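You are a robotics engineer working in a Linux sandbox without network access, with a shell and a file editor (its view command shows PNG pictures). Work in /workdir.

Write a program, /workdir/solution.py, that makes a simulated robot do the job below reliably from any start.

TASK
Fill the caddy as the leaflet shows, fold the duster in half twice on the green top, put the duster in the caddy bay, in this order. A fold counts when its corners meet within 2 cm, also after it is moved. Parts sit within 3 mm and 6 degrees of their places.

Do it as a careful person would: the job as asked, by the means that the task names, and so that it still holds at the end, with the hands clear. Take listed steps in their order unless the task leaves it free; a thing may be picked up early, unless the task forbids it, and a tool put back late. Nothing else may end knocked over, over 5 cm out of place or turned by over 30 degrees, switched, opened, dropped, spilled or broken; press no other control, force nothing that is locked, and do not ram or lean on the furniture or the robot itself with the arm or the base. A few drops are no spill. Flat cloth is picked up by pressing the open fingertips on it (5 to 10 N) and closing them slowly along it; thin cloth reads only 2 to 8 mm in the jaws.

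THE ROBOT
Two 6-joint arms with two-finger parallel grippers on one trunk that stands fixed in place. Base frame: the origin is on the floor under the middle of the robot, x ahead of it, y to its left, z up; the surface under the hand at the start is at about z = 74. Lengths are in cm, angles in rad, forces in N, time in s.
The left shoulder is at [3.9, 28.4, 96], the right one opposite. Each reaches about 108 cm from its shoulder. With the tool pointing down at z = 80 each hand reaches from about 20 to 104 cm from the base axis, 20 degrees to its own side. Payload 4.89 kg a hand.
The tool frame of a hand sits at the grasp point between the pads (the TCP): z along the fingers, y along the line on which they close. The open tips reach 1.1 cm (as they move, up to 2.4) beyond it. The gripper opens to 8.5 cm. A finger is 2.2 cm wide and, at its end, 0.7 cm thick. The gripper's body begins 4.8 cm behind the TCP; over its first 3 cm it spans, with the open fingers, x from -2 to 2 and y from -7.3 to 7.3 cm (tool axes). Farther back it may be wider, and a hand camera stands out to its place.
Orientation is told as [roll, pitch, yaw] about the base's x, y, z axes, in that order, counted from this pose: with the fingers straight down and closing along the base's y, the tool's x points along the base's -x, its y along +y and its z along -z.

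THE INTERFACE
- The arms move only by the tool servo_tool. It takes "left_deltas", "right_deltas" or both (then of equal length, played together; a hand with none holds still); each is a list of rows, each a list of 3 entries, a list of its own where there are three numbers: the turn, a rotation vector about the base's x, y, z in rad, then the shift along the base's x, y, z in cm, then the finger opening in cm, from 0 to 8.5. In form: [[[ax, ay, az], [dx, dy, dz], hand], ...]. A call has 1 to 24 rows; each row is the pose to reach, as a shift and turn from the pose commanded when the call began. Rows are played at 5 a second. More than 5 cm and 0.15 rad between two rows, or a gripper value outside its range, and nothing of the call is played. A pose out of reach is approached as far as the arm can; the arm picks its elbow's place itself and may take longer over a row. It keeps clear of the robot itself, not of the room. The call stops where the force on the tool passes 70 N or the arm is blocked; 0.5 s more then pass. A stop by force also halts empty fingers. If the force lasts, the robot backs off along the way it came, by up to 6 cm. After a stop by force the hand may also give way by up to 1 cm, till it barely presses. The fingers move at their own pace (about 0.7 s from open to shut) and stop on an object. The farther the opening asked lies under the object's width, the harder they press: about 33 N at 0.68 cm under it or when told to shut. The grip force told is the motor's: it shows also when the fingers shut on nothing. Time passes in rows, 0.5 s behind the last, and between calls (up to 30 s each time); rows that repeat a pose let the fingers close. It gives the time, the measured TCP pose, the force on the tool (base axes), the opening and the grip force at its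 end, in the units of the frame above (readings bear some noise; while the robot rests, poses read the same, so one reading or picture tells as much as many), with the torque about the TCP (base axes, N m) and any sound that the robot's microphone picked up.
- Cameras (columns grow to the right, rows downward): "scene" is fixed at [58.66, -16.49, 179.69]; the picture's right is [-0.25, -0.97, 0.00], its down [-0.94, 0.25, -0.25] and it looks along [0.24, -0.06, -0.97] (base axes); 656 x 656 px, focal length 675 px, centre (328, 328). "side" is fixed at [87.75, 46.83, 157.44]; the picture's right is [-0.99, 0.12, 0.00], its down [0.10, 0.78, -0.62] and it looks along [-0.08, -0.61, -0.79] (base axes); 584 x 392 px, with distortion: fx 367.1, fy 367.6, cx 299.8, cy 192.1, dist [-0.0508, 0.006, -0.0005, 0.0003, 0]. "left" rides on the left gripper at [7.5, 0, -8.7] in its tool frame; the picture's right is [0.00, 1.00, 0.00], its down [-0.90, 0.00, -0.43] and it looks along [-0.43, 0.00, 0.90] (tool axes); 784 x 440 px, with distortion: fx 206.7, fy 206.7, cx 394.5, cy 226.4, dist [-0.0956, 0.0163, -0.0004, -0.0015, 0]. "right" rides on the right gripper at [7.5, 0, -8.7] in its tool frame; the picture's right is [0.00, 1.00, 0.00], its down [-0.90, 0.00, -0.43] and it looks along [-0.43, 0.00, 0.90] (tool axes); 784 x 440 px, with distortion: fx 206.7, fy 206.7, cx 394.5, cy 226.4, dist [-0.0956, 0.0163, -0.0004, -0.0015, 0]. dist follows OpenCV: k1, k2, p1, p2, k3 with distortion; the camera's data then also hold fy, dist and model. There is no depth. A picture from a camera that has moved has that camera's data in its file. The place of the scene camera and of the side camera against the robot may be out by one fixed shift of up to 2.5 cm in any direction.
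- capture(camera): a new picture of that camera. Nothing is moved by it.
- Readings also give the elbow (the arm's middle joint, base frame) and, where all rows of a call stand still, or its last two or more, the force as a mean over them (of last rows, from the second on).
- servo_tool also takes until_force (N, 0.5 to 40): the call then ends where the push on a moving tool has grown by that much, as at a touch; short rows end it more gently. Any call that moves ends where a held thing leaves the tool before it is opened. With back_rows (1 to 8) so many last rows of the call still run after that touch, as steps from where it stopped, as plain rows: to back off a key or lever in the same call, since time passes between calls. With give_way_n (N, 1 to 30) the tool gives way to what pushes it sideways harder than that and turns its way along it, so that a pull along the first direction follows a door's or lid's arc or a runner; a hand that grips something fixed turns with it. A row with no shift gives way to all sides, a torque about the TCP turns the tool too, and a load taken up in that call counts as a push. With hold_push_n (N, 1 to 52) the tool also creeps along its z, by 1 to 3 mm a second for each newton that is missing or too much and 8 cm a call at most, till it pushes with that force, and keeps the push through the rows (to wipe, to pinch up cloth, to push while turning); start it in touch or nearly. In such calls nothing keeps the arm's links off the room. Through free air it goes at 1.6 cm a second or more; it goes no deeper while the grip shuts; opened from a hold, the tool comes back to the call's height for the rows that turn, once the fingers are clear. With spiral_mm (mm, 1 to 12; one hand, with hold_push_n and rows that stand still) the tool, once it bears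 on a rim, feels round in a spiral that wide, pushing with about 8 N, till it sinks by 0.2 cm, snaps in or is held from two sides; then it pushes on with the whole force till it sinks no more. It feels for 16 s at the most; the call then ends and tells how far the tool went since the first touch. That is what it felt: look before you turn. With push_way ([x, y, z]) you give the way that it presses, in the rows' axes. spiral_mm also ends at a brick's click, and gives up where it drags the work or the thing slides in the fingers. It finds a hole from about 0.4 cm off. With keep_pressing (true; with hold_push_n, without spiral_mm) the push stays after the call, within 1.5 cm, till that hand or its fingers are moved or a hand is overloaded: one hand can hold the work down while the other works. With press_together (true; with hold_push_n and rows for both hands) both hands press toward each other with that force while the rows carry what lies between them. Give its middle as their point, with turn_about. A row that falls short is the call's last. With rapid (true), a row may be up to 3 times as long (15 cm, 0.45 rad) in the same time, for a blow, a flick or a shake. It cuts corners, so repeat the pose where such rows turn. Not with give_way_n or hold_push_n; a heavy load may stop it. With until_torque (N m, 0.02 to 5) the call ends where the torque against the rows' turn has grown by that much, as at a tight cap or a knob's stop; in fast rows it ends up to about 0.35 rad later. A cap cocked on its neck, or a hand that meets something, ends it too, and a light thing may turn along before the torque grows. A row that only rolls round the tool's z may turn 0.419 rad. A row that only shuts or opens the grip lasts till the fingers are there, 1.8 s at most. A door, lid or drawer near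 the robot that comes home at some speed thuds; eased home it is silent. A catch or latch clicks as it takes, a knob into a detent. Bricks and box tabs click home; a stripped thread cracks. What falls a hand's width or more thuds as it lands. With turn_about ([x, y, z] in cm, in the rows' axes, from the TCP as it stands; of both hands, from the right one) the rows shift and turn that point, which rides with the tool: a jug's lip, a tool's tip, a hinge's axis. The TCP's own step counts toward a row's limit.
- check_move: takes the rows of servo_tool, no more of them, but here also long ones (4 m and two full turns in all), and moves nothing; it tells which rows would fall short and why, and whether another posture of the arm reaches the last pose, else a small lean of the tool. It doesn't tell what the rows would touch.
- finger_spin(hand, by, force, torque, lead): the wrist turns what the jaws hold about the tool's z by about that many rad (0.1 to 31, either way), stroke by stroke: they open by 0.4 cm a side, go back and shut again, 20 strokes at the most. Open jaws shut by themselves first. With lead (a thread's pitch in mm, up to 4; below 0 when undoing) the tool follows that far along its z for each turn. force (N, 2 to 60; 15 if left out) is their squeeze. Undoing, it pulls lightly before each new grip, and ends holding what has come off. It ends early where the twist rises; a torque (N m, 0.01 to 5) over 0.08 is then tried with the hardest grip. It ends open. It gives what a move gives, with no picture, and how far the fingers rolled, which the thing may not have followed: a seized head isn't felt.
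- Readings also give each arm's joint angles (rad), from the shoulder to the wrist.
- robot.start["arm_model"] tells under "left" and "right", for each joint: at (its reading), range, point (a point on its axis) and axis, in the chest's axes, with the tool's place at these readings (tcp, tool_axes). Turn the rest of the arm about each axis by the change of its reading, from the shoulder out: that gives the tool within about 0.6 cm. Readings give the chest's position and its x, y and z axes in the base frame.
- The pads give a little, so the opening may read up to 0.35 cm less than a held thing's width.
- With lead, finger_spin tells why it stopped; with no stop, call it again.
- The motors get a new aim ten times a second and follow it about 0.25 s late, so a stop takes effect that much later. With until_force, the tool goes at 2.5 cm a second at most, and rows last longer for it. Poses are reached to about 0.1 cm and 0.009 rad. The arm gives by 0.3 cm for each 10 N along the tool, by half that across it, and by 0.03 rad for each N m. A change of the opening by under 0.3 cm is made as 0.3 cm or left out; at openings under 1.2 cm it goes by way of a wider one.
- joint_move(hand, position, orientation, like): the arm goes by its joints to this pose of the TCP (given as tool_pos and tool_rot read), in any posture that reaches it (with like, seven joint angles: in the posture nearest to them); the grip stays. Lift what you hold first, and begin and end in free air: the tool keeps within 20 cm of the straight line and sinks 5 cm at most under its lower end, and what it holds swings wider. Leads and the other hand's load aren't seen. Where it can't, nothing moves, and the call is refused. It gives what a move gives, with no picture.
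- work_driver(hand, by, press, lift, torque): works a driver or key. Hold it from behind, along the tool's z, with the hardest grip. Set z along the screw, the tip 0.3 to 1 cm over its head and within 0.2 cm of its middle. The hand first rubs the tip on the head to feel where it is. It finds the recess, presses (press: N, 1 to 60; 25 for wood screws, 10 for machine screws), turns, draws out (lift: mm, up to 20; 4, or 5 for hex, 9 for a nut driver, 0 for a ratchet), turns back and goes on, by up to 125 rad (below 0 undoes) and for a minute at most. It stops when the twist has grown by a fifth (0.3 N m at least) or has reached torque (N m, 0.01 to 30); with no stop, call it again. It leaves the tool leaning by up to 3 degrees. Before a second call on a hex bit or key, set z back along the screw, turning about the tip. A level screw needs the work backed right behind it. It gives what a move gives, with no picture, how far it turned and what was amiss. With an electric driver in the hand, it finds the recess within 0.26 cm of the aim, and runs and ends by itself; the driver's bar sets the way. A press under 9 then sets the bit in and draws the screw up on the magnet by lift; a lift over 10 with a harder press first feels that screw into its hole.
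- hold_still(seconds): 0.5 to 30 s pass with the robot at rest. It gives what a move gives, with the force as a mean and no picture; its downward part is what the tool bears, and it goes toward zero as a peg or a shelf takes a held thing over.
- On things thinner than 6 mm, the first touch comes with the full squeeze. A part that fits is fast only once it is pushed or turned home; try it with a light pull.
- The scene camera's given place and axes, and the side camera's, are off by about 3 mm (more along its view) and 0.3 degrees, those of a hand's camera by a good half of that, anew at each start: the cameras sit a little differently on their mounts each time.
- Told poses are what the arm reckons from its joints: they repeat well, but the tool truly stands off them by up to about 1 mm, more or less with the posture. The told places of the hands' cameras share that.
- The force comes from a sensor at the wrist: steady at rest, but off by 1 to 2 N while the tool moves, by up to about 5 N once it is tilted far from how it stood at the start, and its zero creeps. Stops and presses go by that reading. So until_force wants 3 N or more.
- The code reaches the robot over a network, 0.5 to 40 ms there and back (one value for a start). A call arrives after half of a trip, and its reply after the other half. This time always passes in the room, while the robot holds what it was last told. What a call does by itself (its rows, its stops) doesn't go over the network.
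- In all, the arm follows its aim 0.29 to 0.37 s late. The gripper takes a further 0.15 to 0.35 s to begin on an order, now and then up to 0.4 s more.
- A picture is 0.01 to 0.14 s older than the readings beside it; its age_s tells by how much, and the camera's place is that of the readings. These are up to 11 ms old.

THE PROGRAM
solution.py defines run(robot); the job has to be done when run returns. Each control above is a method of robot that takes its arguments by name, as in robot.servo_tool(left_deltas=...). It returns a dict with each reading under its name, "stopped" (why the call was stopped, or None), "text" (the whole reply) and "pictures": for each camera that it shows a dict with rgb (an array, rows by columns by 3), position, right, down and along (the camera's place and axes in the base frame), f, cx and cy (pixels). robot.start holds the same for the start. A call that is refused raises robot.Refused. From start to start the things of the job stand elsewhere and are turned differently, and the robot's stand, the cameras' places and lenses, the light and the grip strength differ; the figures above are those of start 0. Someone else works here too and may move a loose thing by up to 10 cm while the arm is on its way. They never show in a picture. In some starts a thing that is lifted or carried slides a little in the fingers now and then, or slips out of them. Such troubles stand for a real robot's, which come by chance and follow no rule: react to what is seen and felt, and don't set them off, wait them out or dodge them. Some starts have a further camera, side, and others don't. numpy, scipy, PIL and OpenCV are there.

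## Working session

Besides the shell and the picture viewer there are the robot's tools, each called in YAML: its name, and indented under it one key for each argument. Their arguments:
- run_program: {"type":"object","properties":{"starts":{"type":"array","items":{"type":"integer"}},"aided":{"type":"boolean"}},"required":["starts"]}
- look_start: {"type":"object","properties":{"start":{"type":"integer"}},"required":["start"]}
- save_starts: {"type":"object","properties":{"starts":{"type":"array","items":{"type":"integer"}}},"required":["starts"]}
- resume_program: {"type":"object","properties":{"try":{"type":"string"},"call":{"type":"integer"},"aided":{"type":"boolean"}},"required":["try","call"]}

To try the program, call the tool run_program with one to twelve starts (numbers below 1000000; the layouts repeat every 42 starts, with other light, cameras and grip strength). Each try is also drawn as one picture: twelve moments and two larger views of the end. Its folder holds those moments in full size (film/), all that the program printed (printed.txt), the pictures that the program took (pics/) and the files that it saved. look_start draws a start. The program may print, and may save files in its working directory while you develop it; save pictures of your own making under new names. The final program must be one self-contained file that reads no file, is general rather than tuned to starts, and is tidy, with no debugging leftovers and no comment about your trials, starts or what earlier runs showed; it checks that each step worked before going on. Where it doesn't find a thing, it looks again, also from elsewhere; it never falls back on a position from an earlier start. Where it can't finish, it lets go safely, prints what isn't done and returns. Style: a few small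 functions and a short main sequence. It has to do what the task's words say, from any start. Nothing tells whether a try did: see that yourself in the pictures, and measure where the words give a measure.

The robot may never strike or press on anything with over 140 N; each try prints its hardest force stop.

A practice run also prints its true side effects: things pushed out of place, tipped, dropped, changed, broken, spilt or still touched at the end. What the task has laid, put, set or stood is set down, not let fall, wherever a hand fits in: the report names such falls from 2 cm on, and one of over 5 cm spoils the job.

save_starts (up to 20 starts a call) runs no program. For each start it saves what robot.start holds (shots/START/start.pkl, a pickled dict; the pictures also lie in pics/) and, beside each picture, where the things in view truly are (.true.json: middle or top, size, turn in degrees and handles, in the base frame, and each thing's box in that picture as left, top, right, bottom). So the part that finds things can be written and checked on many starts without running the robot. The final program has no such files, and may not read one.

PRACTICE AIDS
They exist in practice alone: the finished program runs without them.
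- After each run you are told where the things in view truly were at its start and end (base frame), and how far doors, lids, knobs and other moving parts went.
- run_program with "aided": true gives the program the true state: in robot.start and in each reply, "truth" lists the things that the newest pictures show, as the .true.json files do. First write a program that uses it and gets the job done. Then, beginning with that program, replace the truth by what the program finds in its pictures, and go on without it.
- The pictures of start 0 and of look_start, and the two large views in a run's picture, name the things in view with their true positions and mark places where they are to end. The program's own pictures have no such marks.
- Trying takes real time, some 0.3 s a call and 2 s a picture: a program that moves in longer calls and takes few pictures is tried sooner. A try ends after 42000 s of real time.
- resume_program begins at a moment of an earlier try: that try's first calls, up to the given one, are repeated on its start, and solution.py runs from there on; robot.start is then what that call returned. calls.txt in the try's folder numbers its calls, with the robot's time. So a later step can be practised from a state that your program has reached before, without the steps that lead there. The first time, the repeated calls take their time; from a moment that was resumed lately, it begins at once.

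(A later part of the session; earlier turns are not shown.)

View /workdir/v/m0.png

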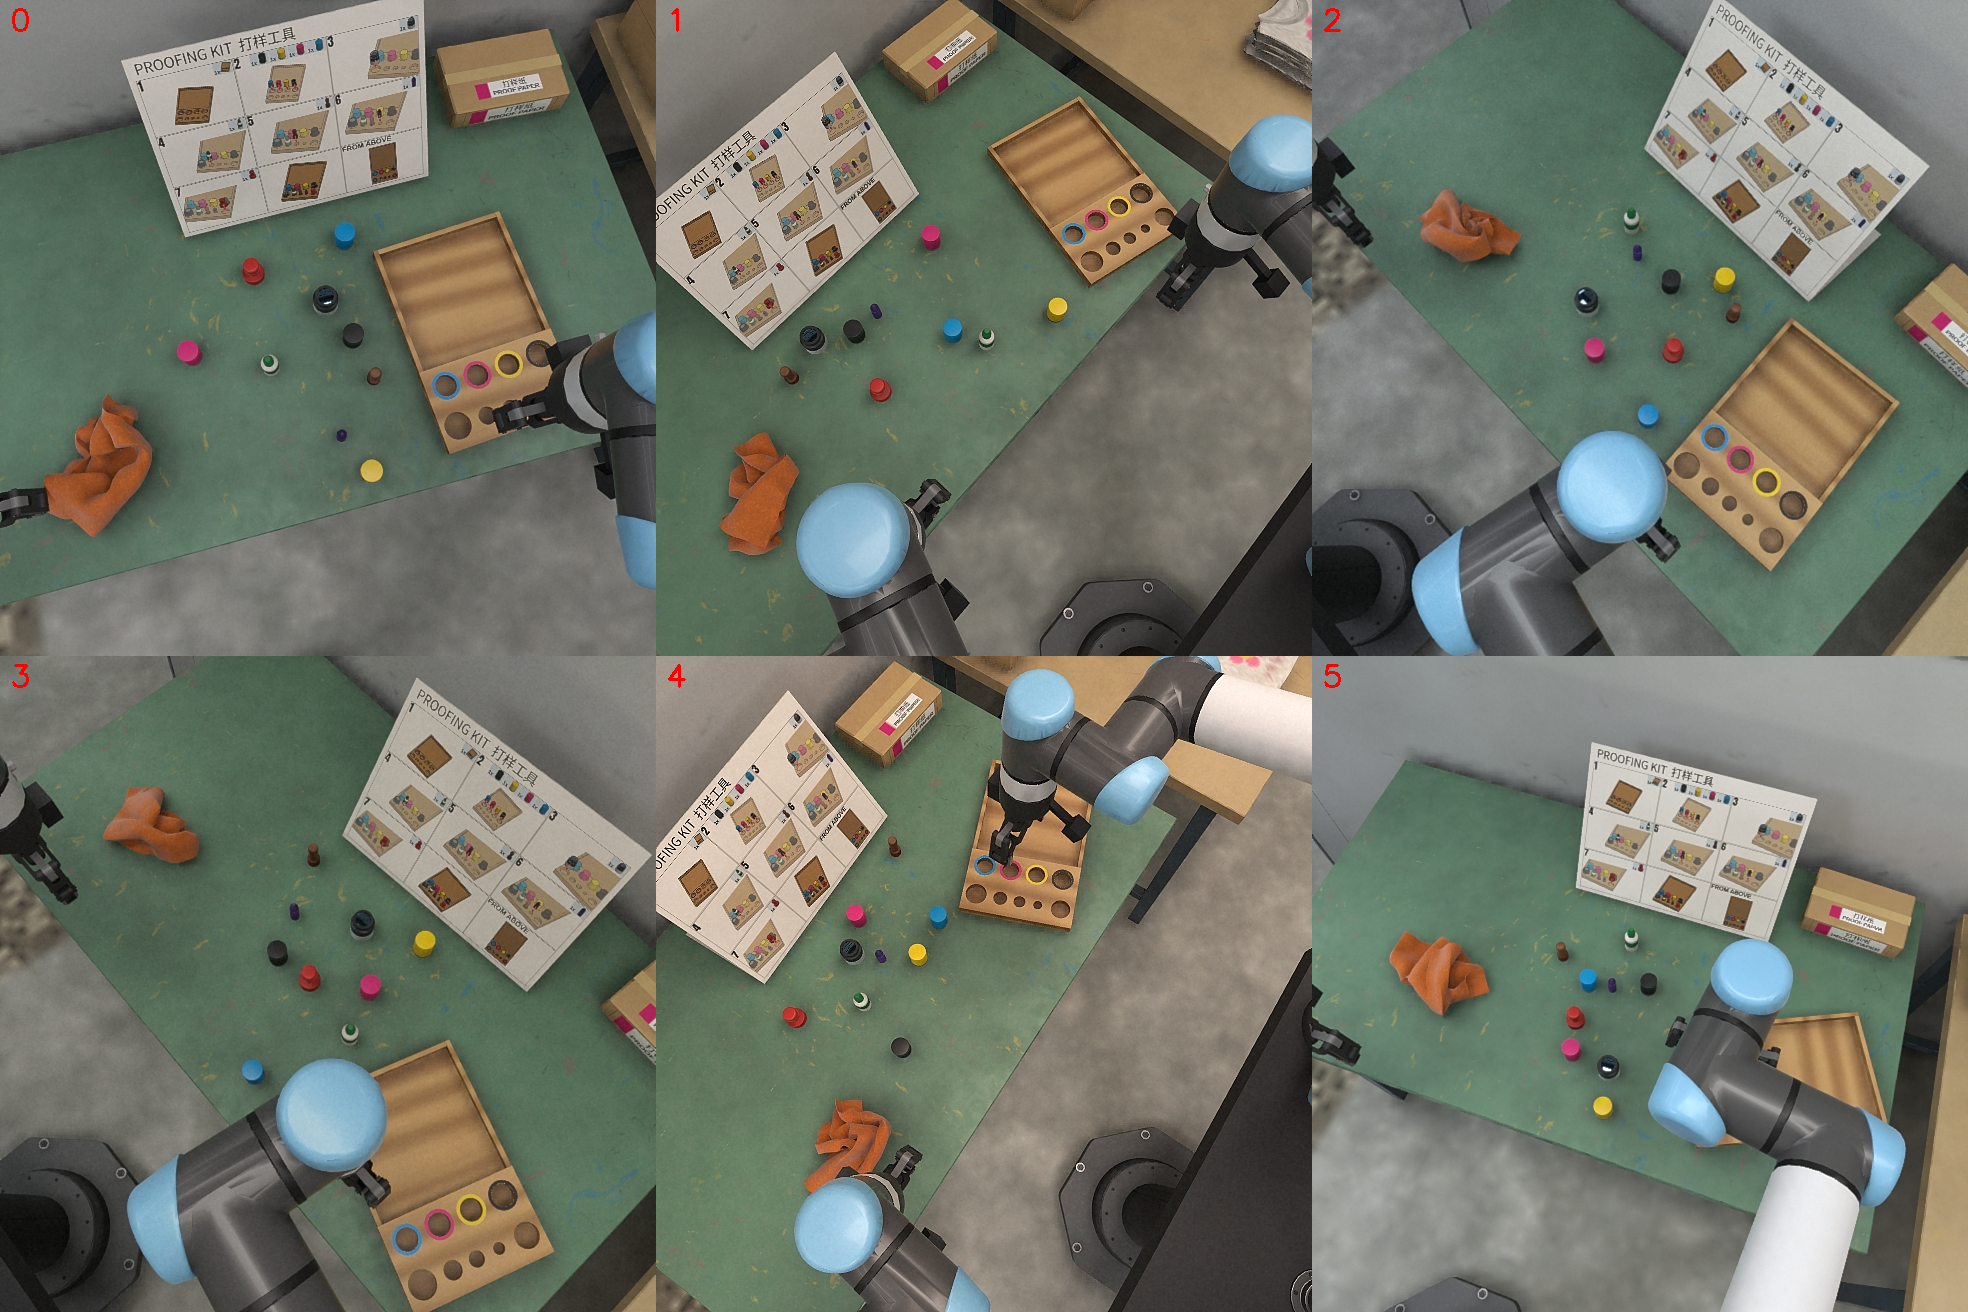

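View /workdir/v/m6.png

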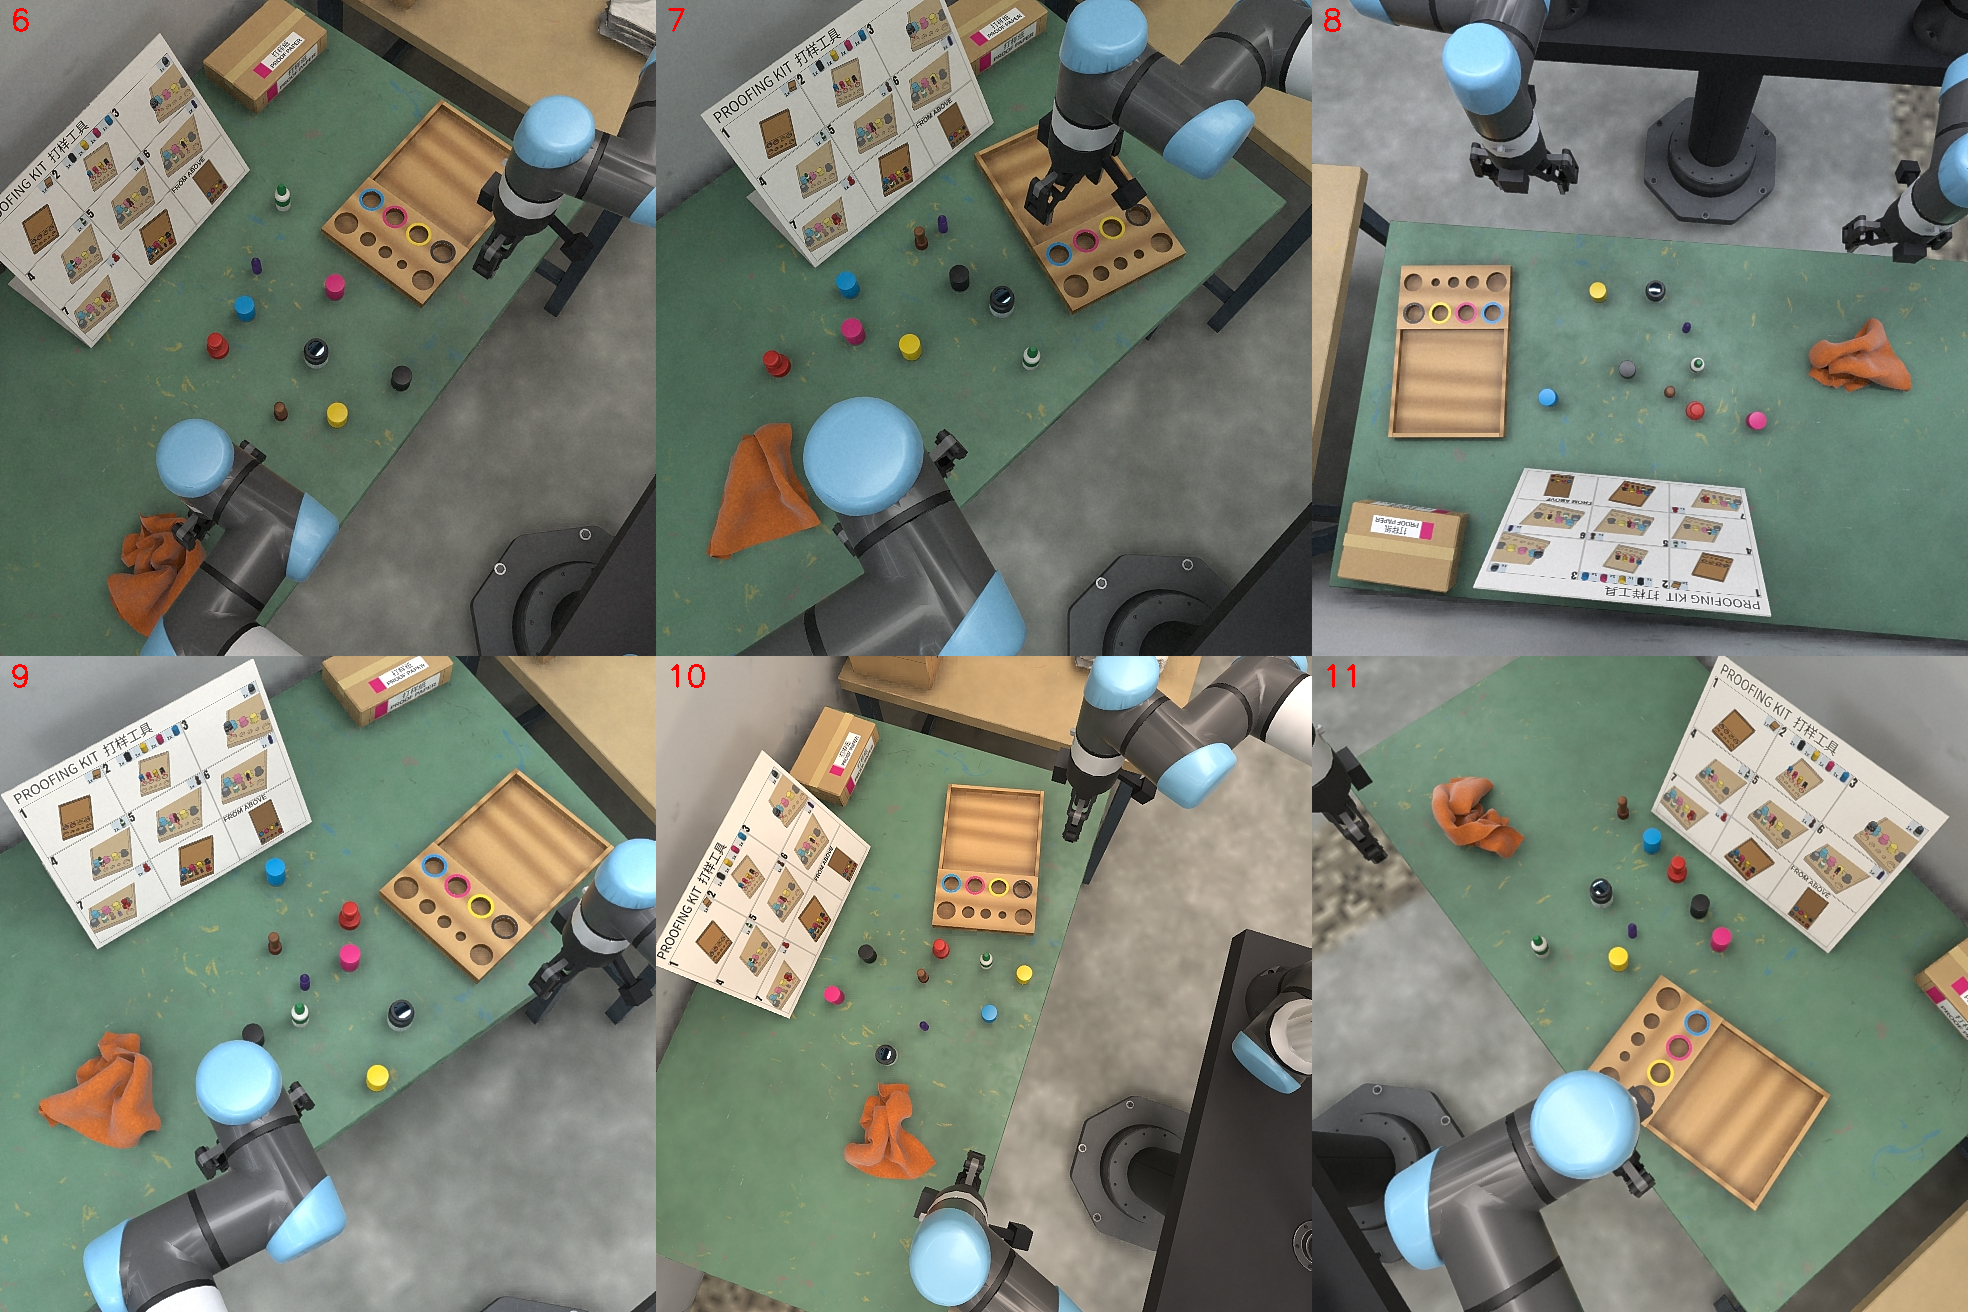

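View /workdir/v/leaf0.png

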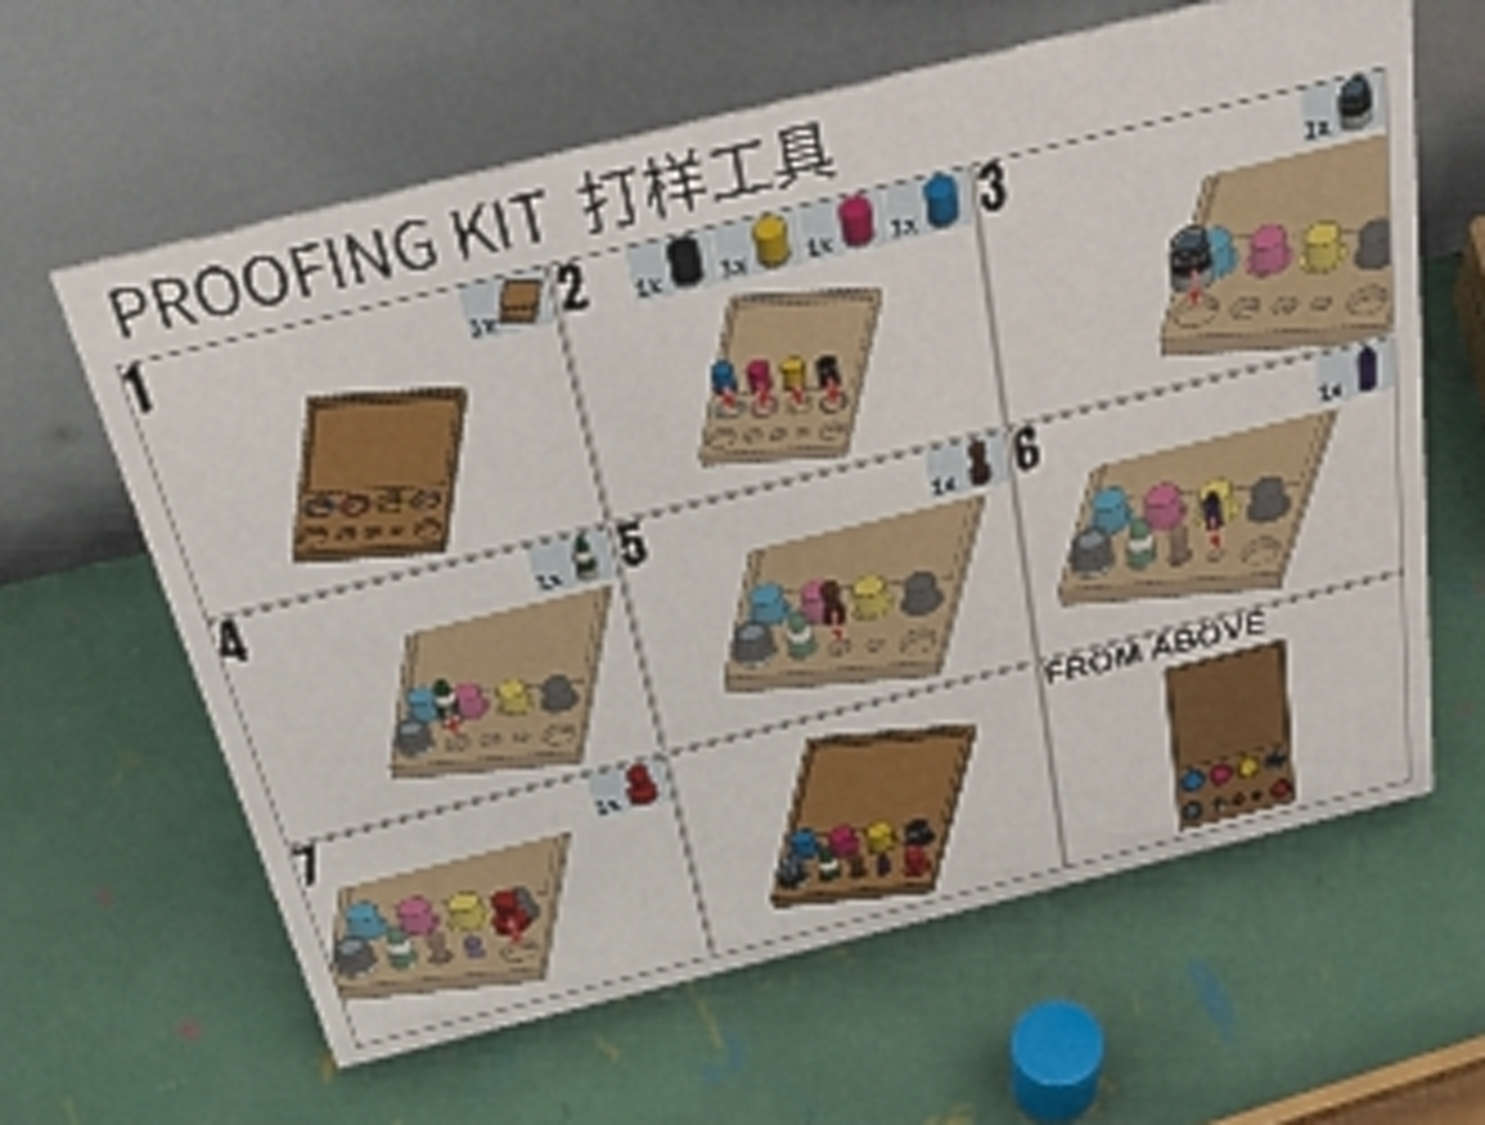

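```bash
cd /workdir; cat > truth.py <<'E'
import json,glob,pickle
def truth(s):
    T={}
    for f in glob.glob(f'/workdir/shots/{s}/pics/*.true.json'):
        for t in json.load(open(f))['things']: T.setdefault(t['name'],t)
    return T
def start(s): return pickle.load(open(f'/workdir/shots/{s}/start.pkl','rb'))
E
python3 -c "
from truth import *
import numpy as np
for s in range(20):
    T=truth(s)
    print(s,'caddy',T['caddy']['centre'],T['caddy']['yaw'],T['caddy']['size'],'bay',T['caddy bay']['top'],'top',T['green top']['top'],T['green top']['yaw'],T['green top']['size'])
    print('   ',{k:v for k,v in T['duster'].items() if k not in('name','box','corners')})
    P=np.array([v['centre'] for k,v in T.items() if 'foot_top_z' in v and k!='caddy'])
    D=np.linalg.norm(P[:,None,:2]-P[None,:,:2],axis=2)+np.eye(len(P))*99
    print('   ',len(P),P.min(0),P.max(0),D.min().round(1),[k for k in T if k not in truth(0)])
"
python3 -c "
import pickle,cv2,numpy as np
ims=[]
for s in range(20):
    import json
    d=pickle.load(open(f'/workdir/shots/{s}/start.pkl','rb'))
    im=d['pictures']['scene']['rgb'][:,:,::-1].copy()
    T=json.load(open(f'/workdir/shots/{s}/pics/000_scene.true.json'))['things']
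    b=[t for t in T if t['name']=='duster'][0]['box']
    c=((b[0]+b[2])/2,(b[1]+b[3])/2)
    ims.append(cv2.resize(cv2.getRectSubPix(im,(160,160),c),(400,400),interpolation=cv2.INTER_CUBIC))
cv2.imwrite('/workdir/v/dust.png',np.vstack([np.hstack(ims[k:k+5]) for k in range(0,20,5)]))
"
```

```text
0 caddy [77.9, -45.5, 75.1] -86.0 [22.0, 34.0, 2.2] bay [84.0, -45.1, 74.8] top [92.0, -15.0, 74.0] -90.0 [122.0, 70.0]
    {'centre': [71.7, 15.1, 76.1], 'top_z': 80.0, 'own_corners': [[75.6, 16.7, 74.1], [82.2, 12.2, 75.6], [64.4, 18.3, 74.1], [70.7, 24.4, 74.1]], 'lies_open': 0.24}
    9 [ 60.7 -29.6  76.1] [97.7 -1.4 77.5] 6.8 []
1 caddy [77.3, -58.5, 75.1] -105.0 [22.0, 34.0, 2.2] bay [83.2, -60.0, 74.8] top [92.0, -15.0, 74.0] -90.0 [122.0, 70.0]
    {'centre': [79.6, 20.6, 76.2], 'top_z': 80.3, 'own_corners': [[83.0, 21.3, 74.1], [88.9, 18.4, 76.4], [72.6, 24.9, 78.8], [77.0, 28.1, 74.1]], 'lies_open': 0.2}
    9 [ 65.  -35.5  76.1] [92.8  4.1 77.5] 5.3 []
2 caddy [83.9, -47.4, 75.1] -86.0 [22.0, 34.0, 2.2] bay [90.0, -47.0, 74.8] top [92.0, -10.0, 74.0] -90.0 [122.0, 70.0]
    {'centre': [71.6, 15.8, 76.3], 'top_z': 81.0, 'own_corners': [[74.1, 14.4, 74.1], [78.5, 9.5, 74.1], [66.1, 16.9, 74.1], [67.4, 25.2, 74.1]], 'lies_open': 0.19}
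    9 [ 71.  -30.3  76.1] [97.  -3.6 77.5] 6.0 []
3 caddy [69.7, -47.9, 75.1] -19.0 [22.0, 34.0, 2.2] bay [71.6, -42.1, 74.8] top [87.0, -10.0, 74.0] -90.0 [122.0, 70.0]
    {'centre': [74.3, 26.0, 76.5], 'top_z': 80.9, 'own_corners': [[75.6, 24.2, 74.1], [79.0, 20.9, 74.4], [67.4, 31.7, 74.1], [75.9, 37.6, 74.1]], 'lies_open': 0.2}
    9 [ 59.1 -24.2  76.1] [93.8  3.5 77.5] 6.8 []
4 caddy [73.3, -44.6, 75.1] -158.0 [22.0, 34.0, 2.2] bay [75.6, -50.2, 74.8] top [87.0, -5.0, 74.0] -90.0 [122.0, 70.0]
    {'centre': [67.3, 23.1, 76.0], 'top_z': 80.6, 'own_corners': [[70.8, 22.3, 74.1], [74.7, 17.7, 76.4], [61.0, 30.0, 74.1], [69.2, 33.3, 74.1]], 'lies_open': 0.23}
    9 [ 70.2 -28.2  76.1] [95.1 10.  77.5] 5.4 []
5 caddy [80.2, -51.3, 75.1] -156.0 [22.0, 34.0, 2.2] bay [82.7, -56.8, 74.8] top [92.0, -10.0, 74.0] -90.0 [122.0, 70.0]
    {'centre': [78.7, 17.2, 76.0], 'top_z': 80.1, 'own_corners': [[82.4, 17.1, 74.1], [82.2, 10.0, 75.8], [82.4, 20.2, 77.5], [84.5, 26.6, 74.2]], 'lies_open': 0.24}
    9 [ 64.1 -22.7  76.1] [97.6 -4.  77.5] 4.7 []
6 caddy [72.4, -32.6, 75.1] 178.0 [22.0, 34.0, 2.2] bay [72.1, -38.7, 74.8] top [87.0, 10.0, 74.0] -90.0 [122.0, 70.0]
    {'centre': [69.0, 43.5, 75.9], 'top_z': 79.8, 'own_corners': [[72.8, 42.4, 74.1], [76.6, 39.2, 76.4], [66.3, 50.0, 74.1], [68.5, 53.0, 74.1]], 'lies_open': 0.23}
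    9 [ 57.2 -16.3  76.1] [92.8 13.7 77.5] 7.7 []
7 caddy [75.3, -33.7, 75.1] -104.0 [22.0, 34.0, 2.2] bay [81.2, -35.2, 74.8] top [87.0, 0.0, 74.0] -90.0 [122.0, 70.0]
    {'centre': [74.1, 34.1, 76.3], 'top_z': 80.3, 'own_corners': [[76.1, 33.6, 74.1], [81.5, 32.3, 75.0], [63.6, 32.2, 74.1], [71.1, 46.6, 74.1]], 'lies_open': 0.23}
    10 [ 60.3 -13.9  76.1] [106.9  21.7  87.3] 4.7 ['leaflet']
8 caddy [82.4, -54.6, 75.1] -85.0 [22.0, 34.0, 2.2] bay [88.4, -54.1, 74.8] top [92.0, -10.0, 74.0] -90.0 [122.0, 70.0]
    {'centre': [79.0, 24.3, 76.2], 'top_z': 80.4, 'own_corners': [[81.0, 23.0, 74.1], [83.8, 19.7, 75.8], [69.5, 27.7, 74.1], [80.0, 35.4, 74.1]], 'lies_open': 0.22}
    9 [ 67.8 -34.5  76.1] [91.6  5.4 77.5] 6.0 []
9 caddy [81.2, -39.1, 75.1] -171.0 [22.0, 34.0, 2.2] bay [82.1, -45.2, 74.8] top [97.0, 0.0, 74.0] -90.0 [122.0, 70.0]
    {'centre': [86.6, 32.4, 76.4], 'top_z': 80.7, 'own_corners': [[89.0, 32.7, 74.4], [94.9, 28.4, 74.6], [78.5, 32.2, 74.1], [86.8, 43.0, 74.1]], 'lies_open': 0.24}
    9 [ 64.  -14.   76.1] [101.9  10.3  77.5] 5.7 []
10 caddy [72.3, -55.8, 75.1] -167.0 [22.0, 34.0, 2.2] bay [73.7, -61.7, 74.8] top [87.0, -20.0, 74.0] -90.0 [122.0, 70.0]
    {'centre': [73.7, 6.3, 76.3], 'top_z': 81.9, 'own_corners': [[75.8, 2.1, 74.1], [78.0, -1.9, 76.2], [61.9, 9.1, 74.3], [77.1, 14.2, 74.1]], 'lies_open': 0.24}
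    9 [ 57.  -32.7  76.1] [93.1 -7.6 77.5] 7.1 []
11 caddy [72.6, -39.7, 75.1] -165.0 [22.0, 34.0, 2.2] bay [74.1, -45.6, 74.8] top [92.0, -10.0, 74.0] -90.0 [122.0, 70.0]
    {'centre': [70.4, 25.1, 76.5], 'top_z': 81.1, 'own_corners': [[73.8, 24.8, 74.1], [75.9, 16.2, 75.2], [70.3, 32.5, 74.4], [72.3, 36.2, 74.1]], 'lies_open': 0.22}
    9 [ 65.6 -21.9  76.1] [93.7  9.2 77.5] 5.9 []
12 caddy [82.5, -47.4, 75.1] -74.0 [22.0, 34.0, 2.2] bay [88.4, -45.8, 74.8] top [92.0, -15.0, 74.0] -90.0 [122.0, 70.0]
    {'centre': [77.7, 20.2, 76.2], 'top_z': 80.5, 'own_corners': [[82.3, 19.9, 74.1], [82.8, 11.3, 77.1], [75.6, 28.8, 74.1], [79.5, 28.3, 74.1]], 'lies_open': 0.21}
    9 [ 68.5 -26.6  76.1] [96.4 -1.6 77.5] 7.5 []
13 caddy [75.3, -51.7, 75.1] -71.0 [22.0, 34.0, 2.2] bay [81.1, -49.7, 74.8] top [87.0, -20.0, 74.0] -90.0 [122.0, 70.0]
    {'centre': [66.9, 17.3, 76.1], 'top_z': 80.4, 'own_corners': [[69.9, 15.3, 74.1], [75.1, 11.4, 76.0], [64.0, 24.1, 76.6], [65.6, 29.6, 74.1]], 'lies_open': 0.21}
    9 [ 56.3 -31.8  76.1] [94.  -5.7 77.5] 5.8 []
14 caddy [73.9, -58.4, 75.1] 172.0 [22.0, 34.0, 2.2] bay [73.0, -64.5, 74.8] top [92.0, -20.0, 74.0] -90.0 [122.0, 70.0]
    {'centre': [71.3, 14.4, 75.8], 'top_z': 80.0, 'own_corners': [[75.1, 13.5, 74.1], [79.3, 8.6, 77.2], [69.4, 20.7, 75.5], [68.2, 22.4, 74.1]], 'lies_open': 0.26}
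    9 [ 65.3 -31.   76.1] [99.  -6.1 77.5] 5.2 []
15 caddy [71.2, -52.5, 75.1] -179.0 [22.0, 34.0, 2.2] bay [71.3, -58.6, 74.8] top [87.0, -10.0, 74.0] -90.0 [122.0, 70.0]
    {'centre': [75.7, 19.8, 76.2], 'top_z': 81.0, 'own_corners': [[78.3, 18.7, 74.1], [80.4, 12.6, 74.1], [66.5, 22.4, 74.1], [76.4, 28.9, 74.4]], 'lies_open': 0.23}
    9 [ 56.5 -38.6  76.1] [93.4 11.6 77.5] 6.8 []
16 caddy [71.7, -33.1, 75.1] -100.0 [22.0, 34.0, 2.2] bay [77.7, -34.1, 74.8] top [87.0, 0.0, 74.0] -90.0 [122.0, 70.0]
    {'centre': [68.1, 34.7, 76.5], 'top_z': 81.0, 'own_corners': [[70.4, 34.8, 74.4], [76.7, 29.4, 75.1], [58.4, 35.9, 74.1], [66.7, 44.0, 74.2]], 'lies_open': 0.24}
    9 [ 58.9 -12.5  76.1] [94.  17.5 77.5] 5.8 []
17 caddy [78.4, -48.5, 75.1] 107.0 [22.0, 34.0, 2.2] bay [72.6, -50.3, 74.8] top [92.0, -10.0, 74.0] -90.0 [122.0, 70.0]
    {'centre': [79.3, 26.6, 76.4], 'top_z': 82.2, 'own_corners': [[82.2, 25.2, 74.1], [86.0, 20.3, 76.9], [78.4, 32.5, 77.8], [82.2, 38.7, 74.1]], 'lies_open': 0.22}
    9 [ 64.2 -26.6  76.1] [103.3   4.5  77.5] 5.8 []
18 caddy [91.0, -37.5, 75.1] -175.0 [22.0, 34.0, 2.2] bay [91.5, -43.6, 74.8] top [97.0, -5.0, 74.0] -90.0 [122.0, 70.0]
    {'centre': [85.6, 31.9, 76.4], 'top_z': 80.7, 'own_corners': [[88.1, 32.6, 74.1], [94.3, 28.8, 75.0], [77.6, 33.7, 74.1], [84.2, 43.0, 74.1]], 'lies_open': 0.23}
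    9 [ 68.6 -25.2  76.1] [104.8   7.5  77.5] 6.0 []
19 caddy [73.8, -51.4, 75.1] -93.0 [22.0, 34.0, 2.2] bay [79.8, -51.8, 74.8] top [87.0, -20.0, 74.0] -90.0 [122.0, 70.0]
    {'centre': [74.4, 12.6, 76.3], 'top_z': 80.7, 'own_corners': [[76.2, 11.8, 74.1], [82.0, 8.0, 74.1], [65.2, 14.1, 74.1], [74.7, 22.7, 74.1]], 'lies_open': 0.24}
    9 [ 61.1 -30.2  76.1] [91.1 -3.1 77.5] 6.6 []
```

View /workdir/v/dust.png

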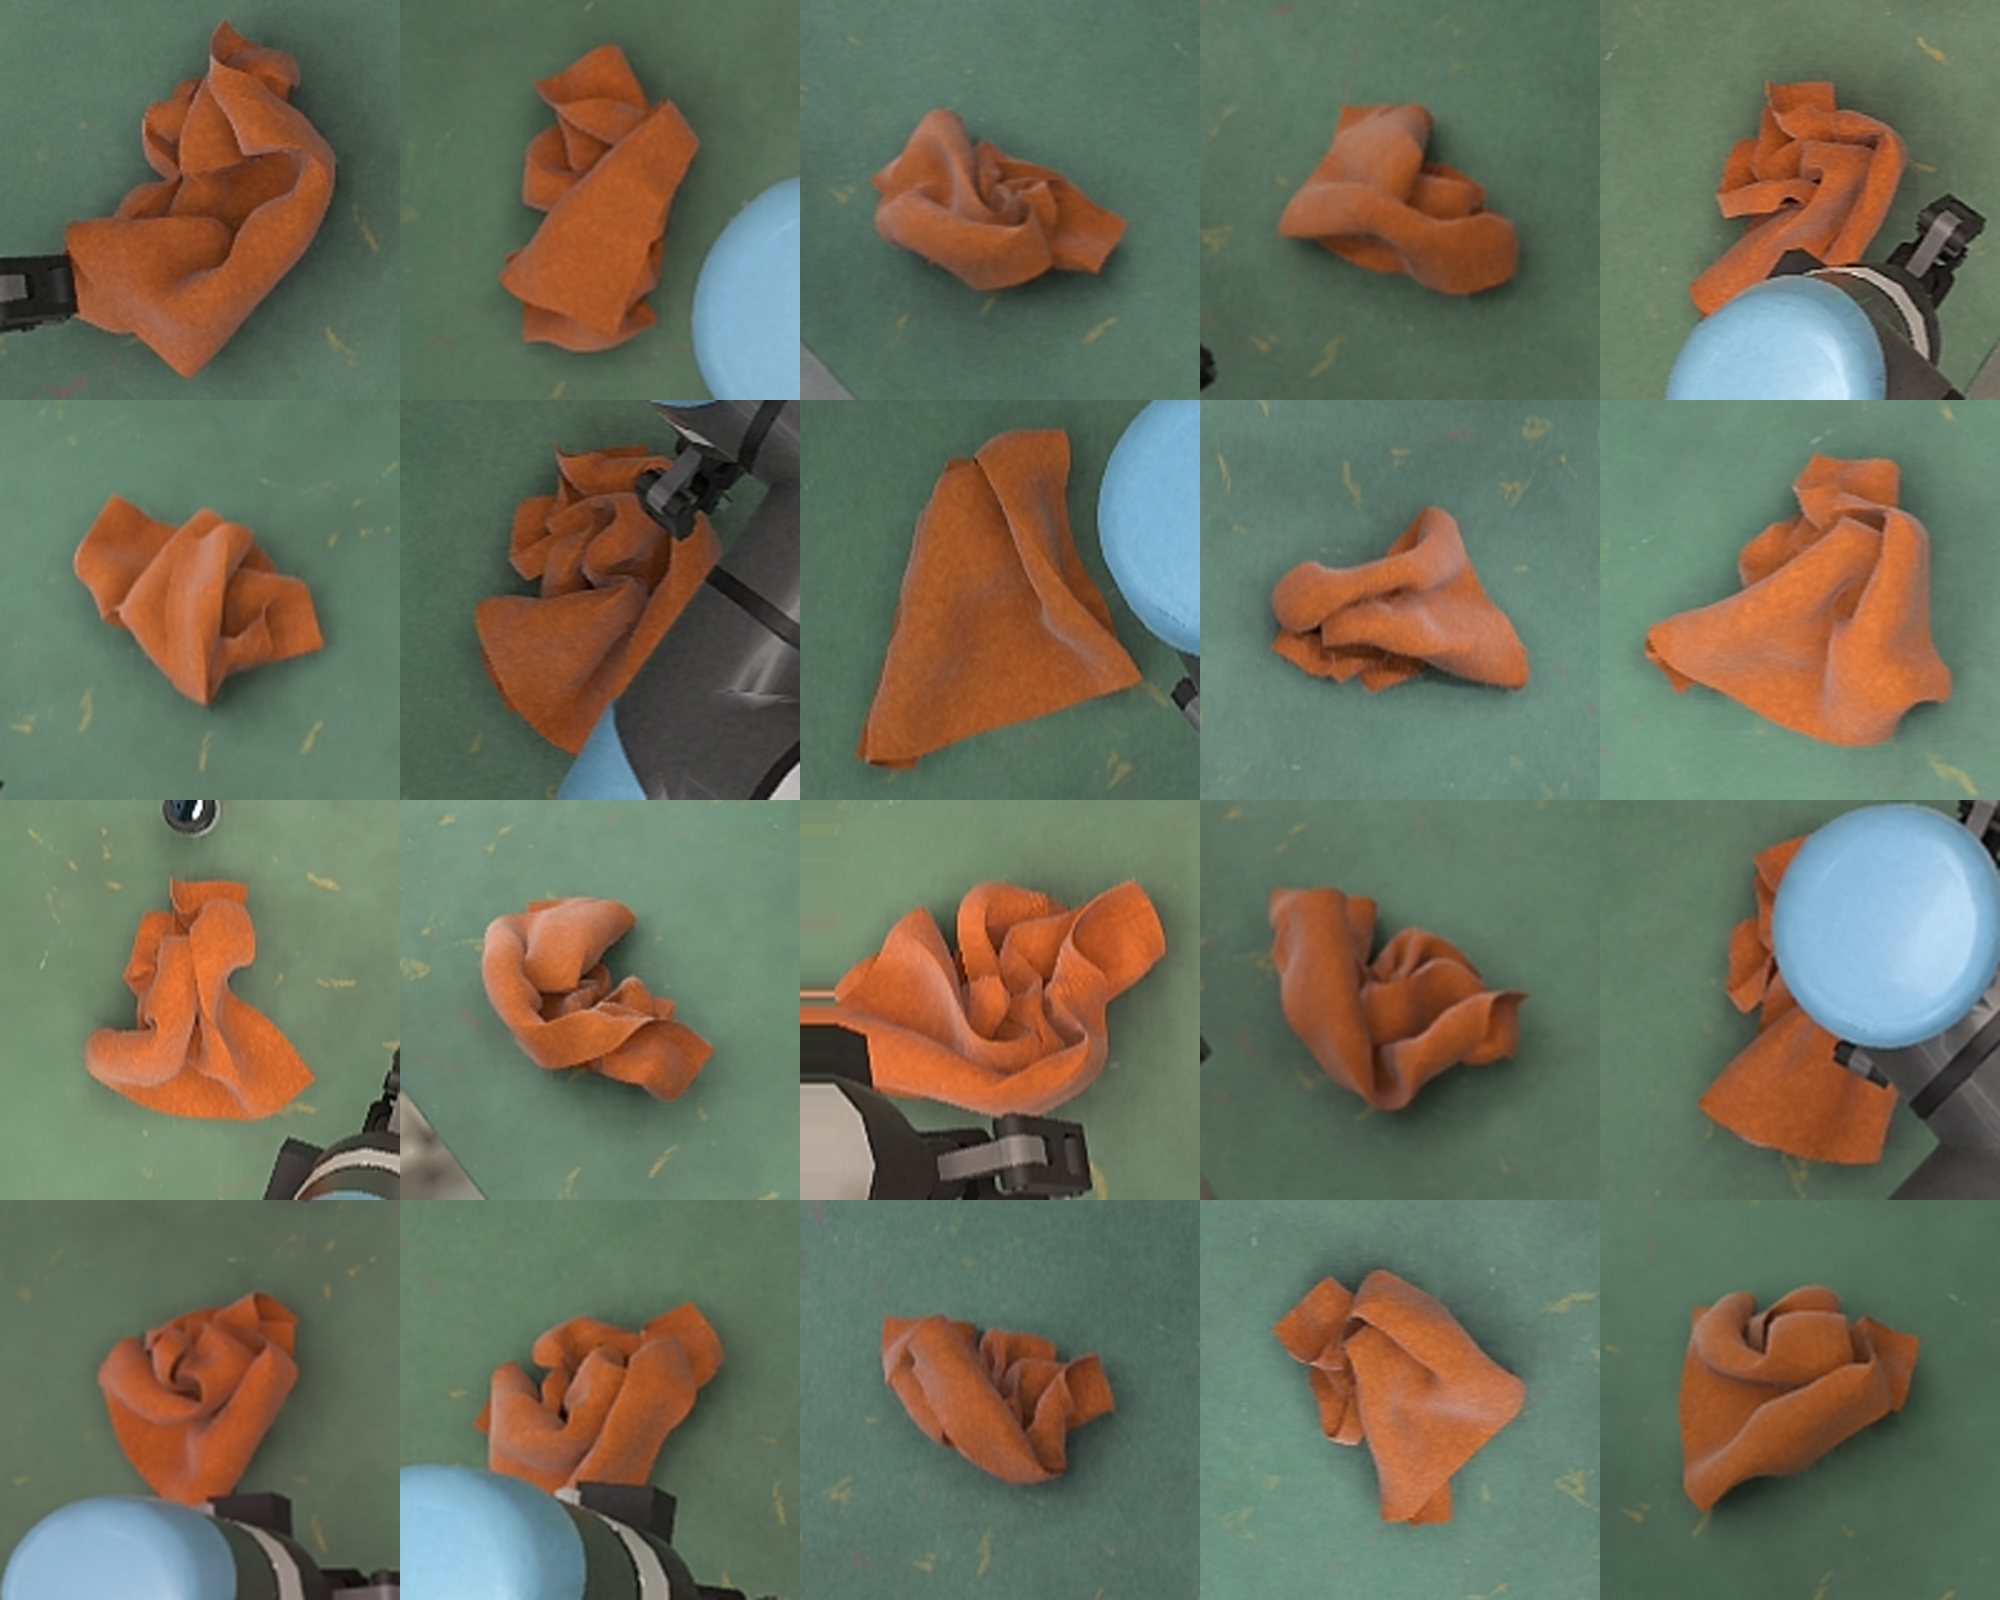

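```bash
cd /workdir; python3 -c "
from truth import *
import numpy as np
print(truth(7)['leaflet'])
for s in range(20):
    T=truth(s)
    P={k:np.array(v['centre'][:2]) for k,v in T.items() if 'foot_top_z' in v and k not in('caddy','leaflet')}
    print(s,[ (k.split()[0][:4],int(np.linalg.norm(p-[6,-42])),int(np.linalg.norm(p-[6,42]))) for k,p in P.items() if np.linalg.norm(p-[6,-42])>88], 'caddy L',int(np.linalg.norm(np.array(T['caddy']['centre'][:2])-[6,42])))
"
cat > base.py <<'E'
import time
import cv2
import numpy as np
from scipy.spatial.transform import Rotation as Rot

DOWN = np.diag([-1.0, 1.0, -1.0])


def tool_axes(yaw=0.0, lean=0.0, roll=0.0):
    """Tool orientation: fingers leaning outward by `lean` toward the heading `yaw`."""
    return Rot.from_euler('xyz', [roll, -lean, yaw]).as_matrix() @ DOWN


class Bot:
    def __init__(self, robot):
        self.r = robot
        self.s = robot.start
        self.grip = {h: min(8.5, self.s[h + '_opening']) for h in ('left', 'right')}
        self.truth = self.s.get('truth')

    def pos(self, h):
        return np.array(self.s[h + '_tool_pos'], float)

    def axes(self, h):
        return Rot.from_euler('xyz', self.s[h + '_tool_rot']).as_matrix() @ DOWN

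    def play(self, paths, **kw):
        """paths: hand -> list of (pos, axes, opening)"""
        n = len(next(iter(paths.values())))
        for i in range(0, n, 24):
            args = {}
            for h, path in paths.items():
                p0, R0 = self.pos(h), self.axes(h)
                args[h + '_deltas'] = [[Rot.from_matrix(R @ R0.T).as_rotvec().tolist(), (p - p0).tolist(), float(g)]
                                       for p, R, g in path[i:i + 24]]
                self.grip[h] = path[i:i + 24][-1][2]
            t = time.time()
            self.s = self.r.servo_tool(**args, **kw)
            if self.s['stopped']:
                print('stopped', self.s['stopped'])
                break
        return self.s

    def line(self, h, p, R, g, n):
        p0, R0 = self.pos(h), self.axes(h)
        w = Rot.from_matrix(R @ R0.T).as_rotvec()
        return [(p0 + (p - p0) * k / n, Rot.from_rotvec(w * k / n).as_matrix() @ R0, g) for k in range(1, n + 1)]

    def go(self, step=4.0, hold=1, **kw):
        goals = {}
        n = 1
        for h in ('left', 'right'):
            if h in kw:
                p, R, g = (list(kw.pop(h)) + [None, None])[:3]
                p = self.pos(h) if p is None else np.array(p, float)
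                R = self.axes(h) if R is None else R
                g = self.grip[h] if g is None else g
                goals[h] = (p, R, g)
                n = max(n, np.linalg.norm(p - self.pos(h)) / step, Rot.from_matrix(R @ self.axes(h).T).magnitude() / 0.13)
        n = int(np.ceil(n))
        return self.play({h: self.line(h, *g, n) + [g] * hold for h, g in goals.items()}, **kw)

    def look(self, cam):
        s = self.r.capture(camera=cam)
        if 'truth' in s:
            self.truth = s['truth']
        return s['pictures'][cam]

    def thing(self, name):
        T = self.truth
        T = T['things'] if isinstance(T, dict) else T
        return next((t for t in T if t['name'] == name), None)
E
cat > exp.py <<'E'

def run(robot):
    b = Bot(robot)
    t0 = time.time()
    print(str(b.truth)[:300])
    d = b.thing('duster'); c = b.thing('caddy')
    s = b.go(right=([62, -42, 92],tool_axes()), left=([71.7, 15.1, 92], tool_axes()))
    print(s['text'], list(s.keys()), list(s['pictures'].keys()) if s.get('pictures') else None, time.time() - t0)
    b.look('right'); b.look('left'); print(time.time() - t0)
    s = b.go(right=([70, -46, 86],tool_axes()))
    b.look('right')
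    s = b.go(right=([80, -20, 90],tool_axes()))
    b.look('right')
    s = b.go(right=([60, -45, 100],tool_axes()))
    print(time.time() - t0)
    s = b.go(left=([71.7, 15.1, 77.5], None, 6))
    print(s['text'])
    s = b.go(left=(None, None, 0), hold=5)
    print(s['text'])
    s = b.go(left=([71.7, 15.1, 118],))
    print(s['text'], time.time() - t0)
    b.look('scene'); b.look('side'); b.look('left'); b.look('right')
    print(b.thing('duster'))
    print(time.time() - t0)
E
cat base.py exp.py > solution.py
```

```text
{'name': 'leaflet', 'centre': [106.9, -13.8, 87.3], 'size': [42.0, 19.3, 26.5], 'yaw': -88.0, 'tilt': 0, 'foot_top_z': [74.0, 100.5], 'box': [394, 101, 503, 318]}
0 [('cyan', 92, 116), ('mage', 88, 90), ('roun', 94, 105)] caddy L 113
1 [('blac', 88, 96), ('stan', 95, 97), ('smal', 96, 93)] caddy L 123
2 [('yell', 93, 111), ('blac', 88, 102), ('drop', 95, 98), ('smal', 88, 112), ('mark', 90, 98)] caddy L 118
3 [('yell', 90, 108), ('smal', 96, 93)] caddy L 110
4 [('mage', 91, 101), ('stan', 90, 95), ('smal', 90, 113), ('roun', 98, 90)] caddy L 109
5 [('drop', 95, 108), ('smal', 92, 96)] caddy L 119
6 [('cyan', 91, 87), ('drop', 90, 104), ('roun', 94, 84), ('mark', 90, 94)] caddy L 99
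7 [('cyan', 95, 91), ('mage', 92, 83), ('smal', 88, 96), ('roun', 102, 83)] caddy L 102
8 [('mage', 97, 93), ('roun', 91, 97)] caddy L 123
9 [('cyan', 101, 108), ('blac', 90, 80), ('smal', 94, 95)] caddy L 110
10 [('mage', 90, 104)] caddy L 118
11 [('cyan', 97, 96), ('blac', 90, 103), ('smal', 101, 93), ('roun', 94, 100)] caddy L 105
12 [('blac', 92, 109), ('drop', 95, 104)] caddy L 117
13 [('cyan', 90, 107), ('mage', 90, 100)] caddy L 116
14 [('drop', 93, 118), ('roun', 97, 102)] caddy L 121
15 [('roun', 95, 98), ('mark', 100, 90)] caddy L 114
16 [('mage', 103, 87), ('drop', 92, 103), ('smal', 88, 81)] caddy L 99
17 [('cyan', 89, 110), ('mage', 100, 105), ('smal', 107, 104), ('mark', 90, 105)] caddy L 115
18 [('mage', 88, 81), ('drop', 88, 100), ('roun', 97, 108), ('mark', 103, 111)] caddy L 116
19 [('cyan', 92, 95)] caddy L 115
```

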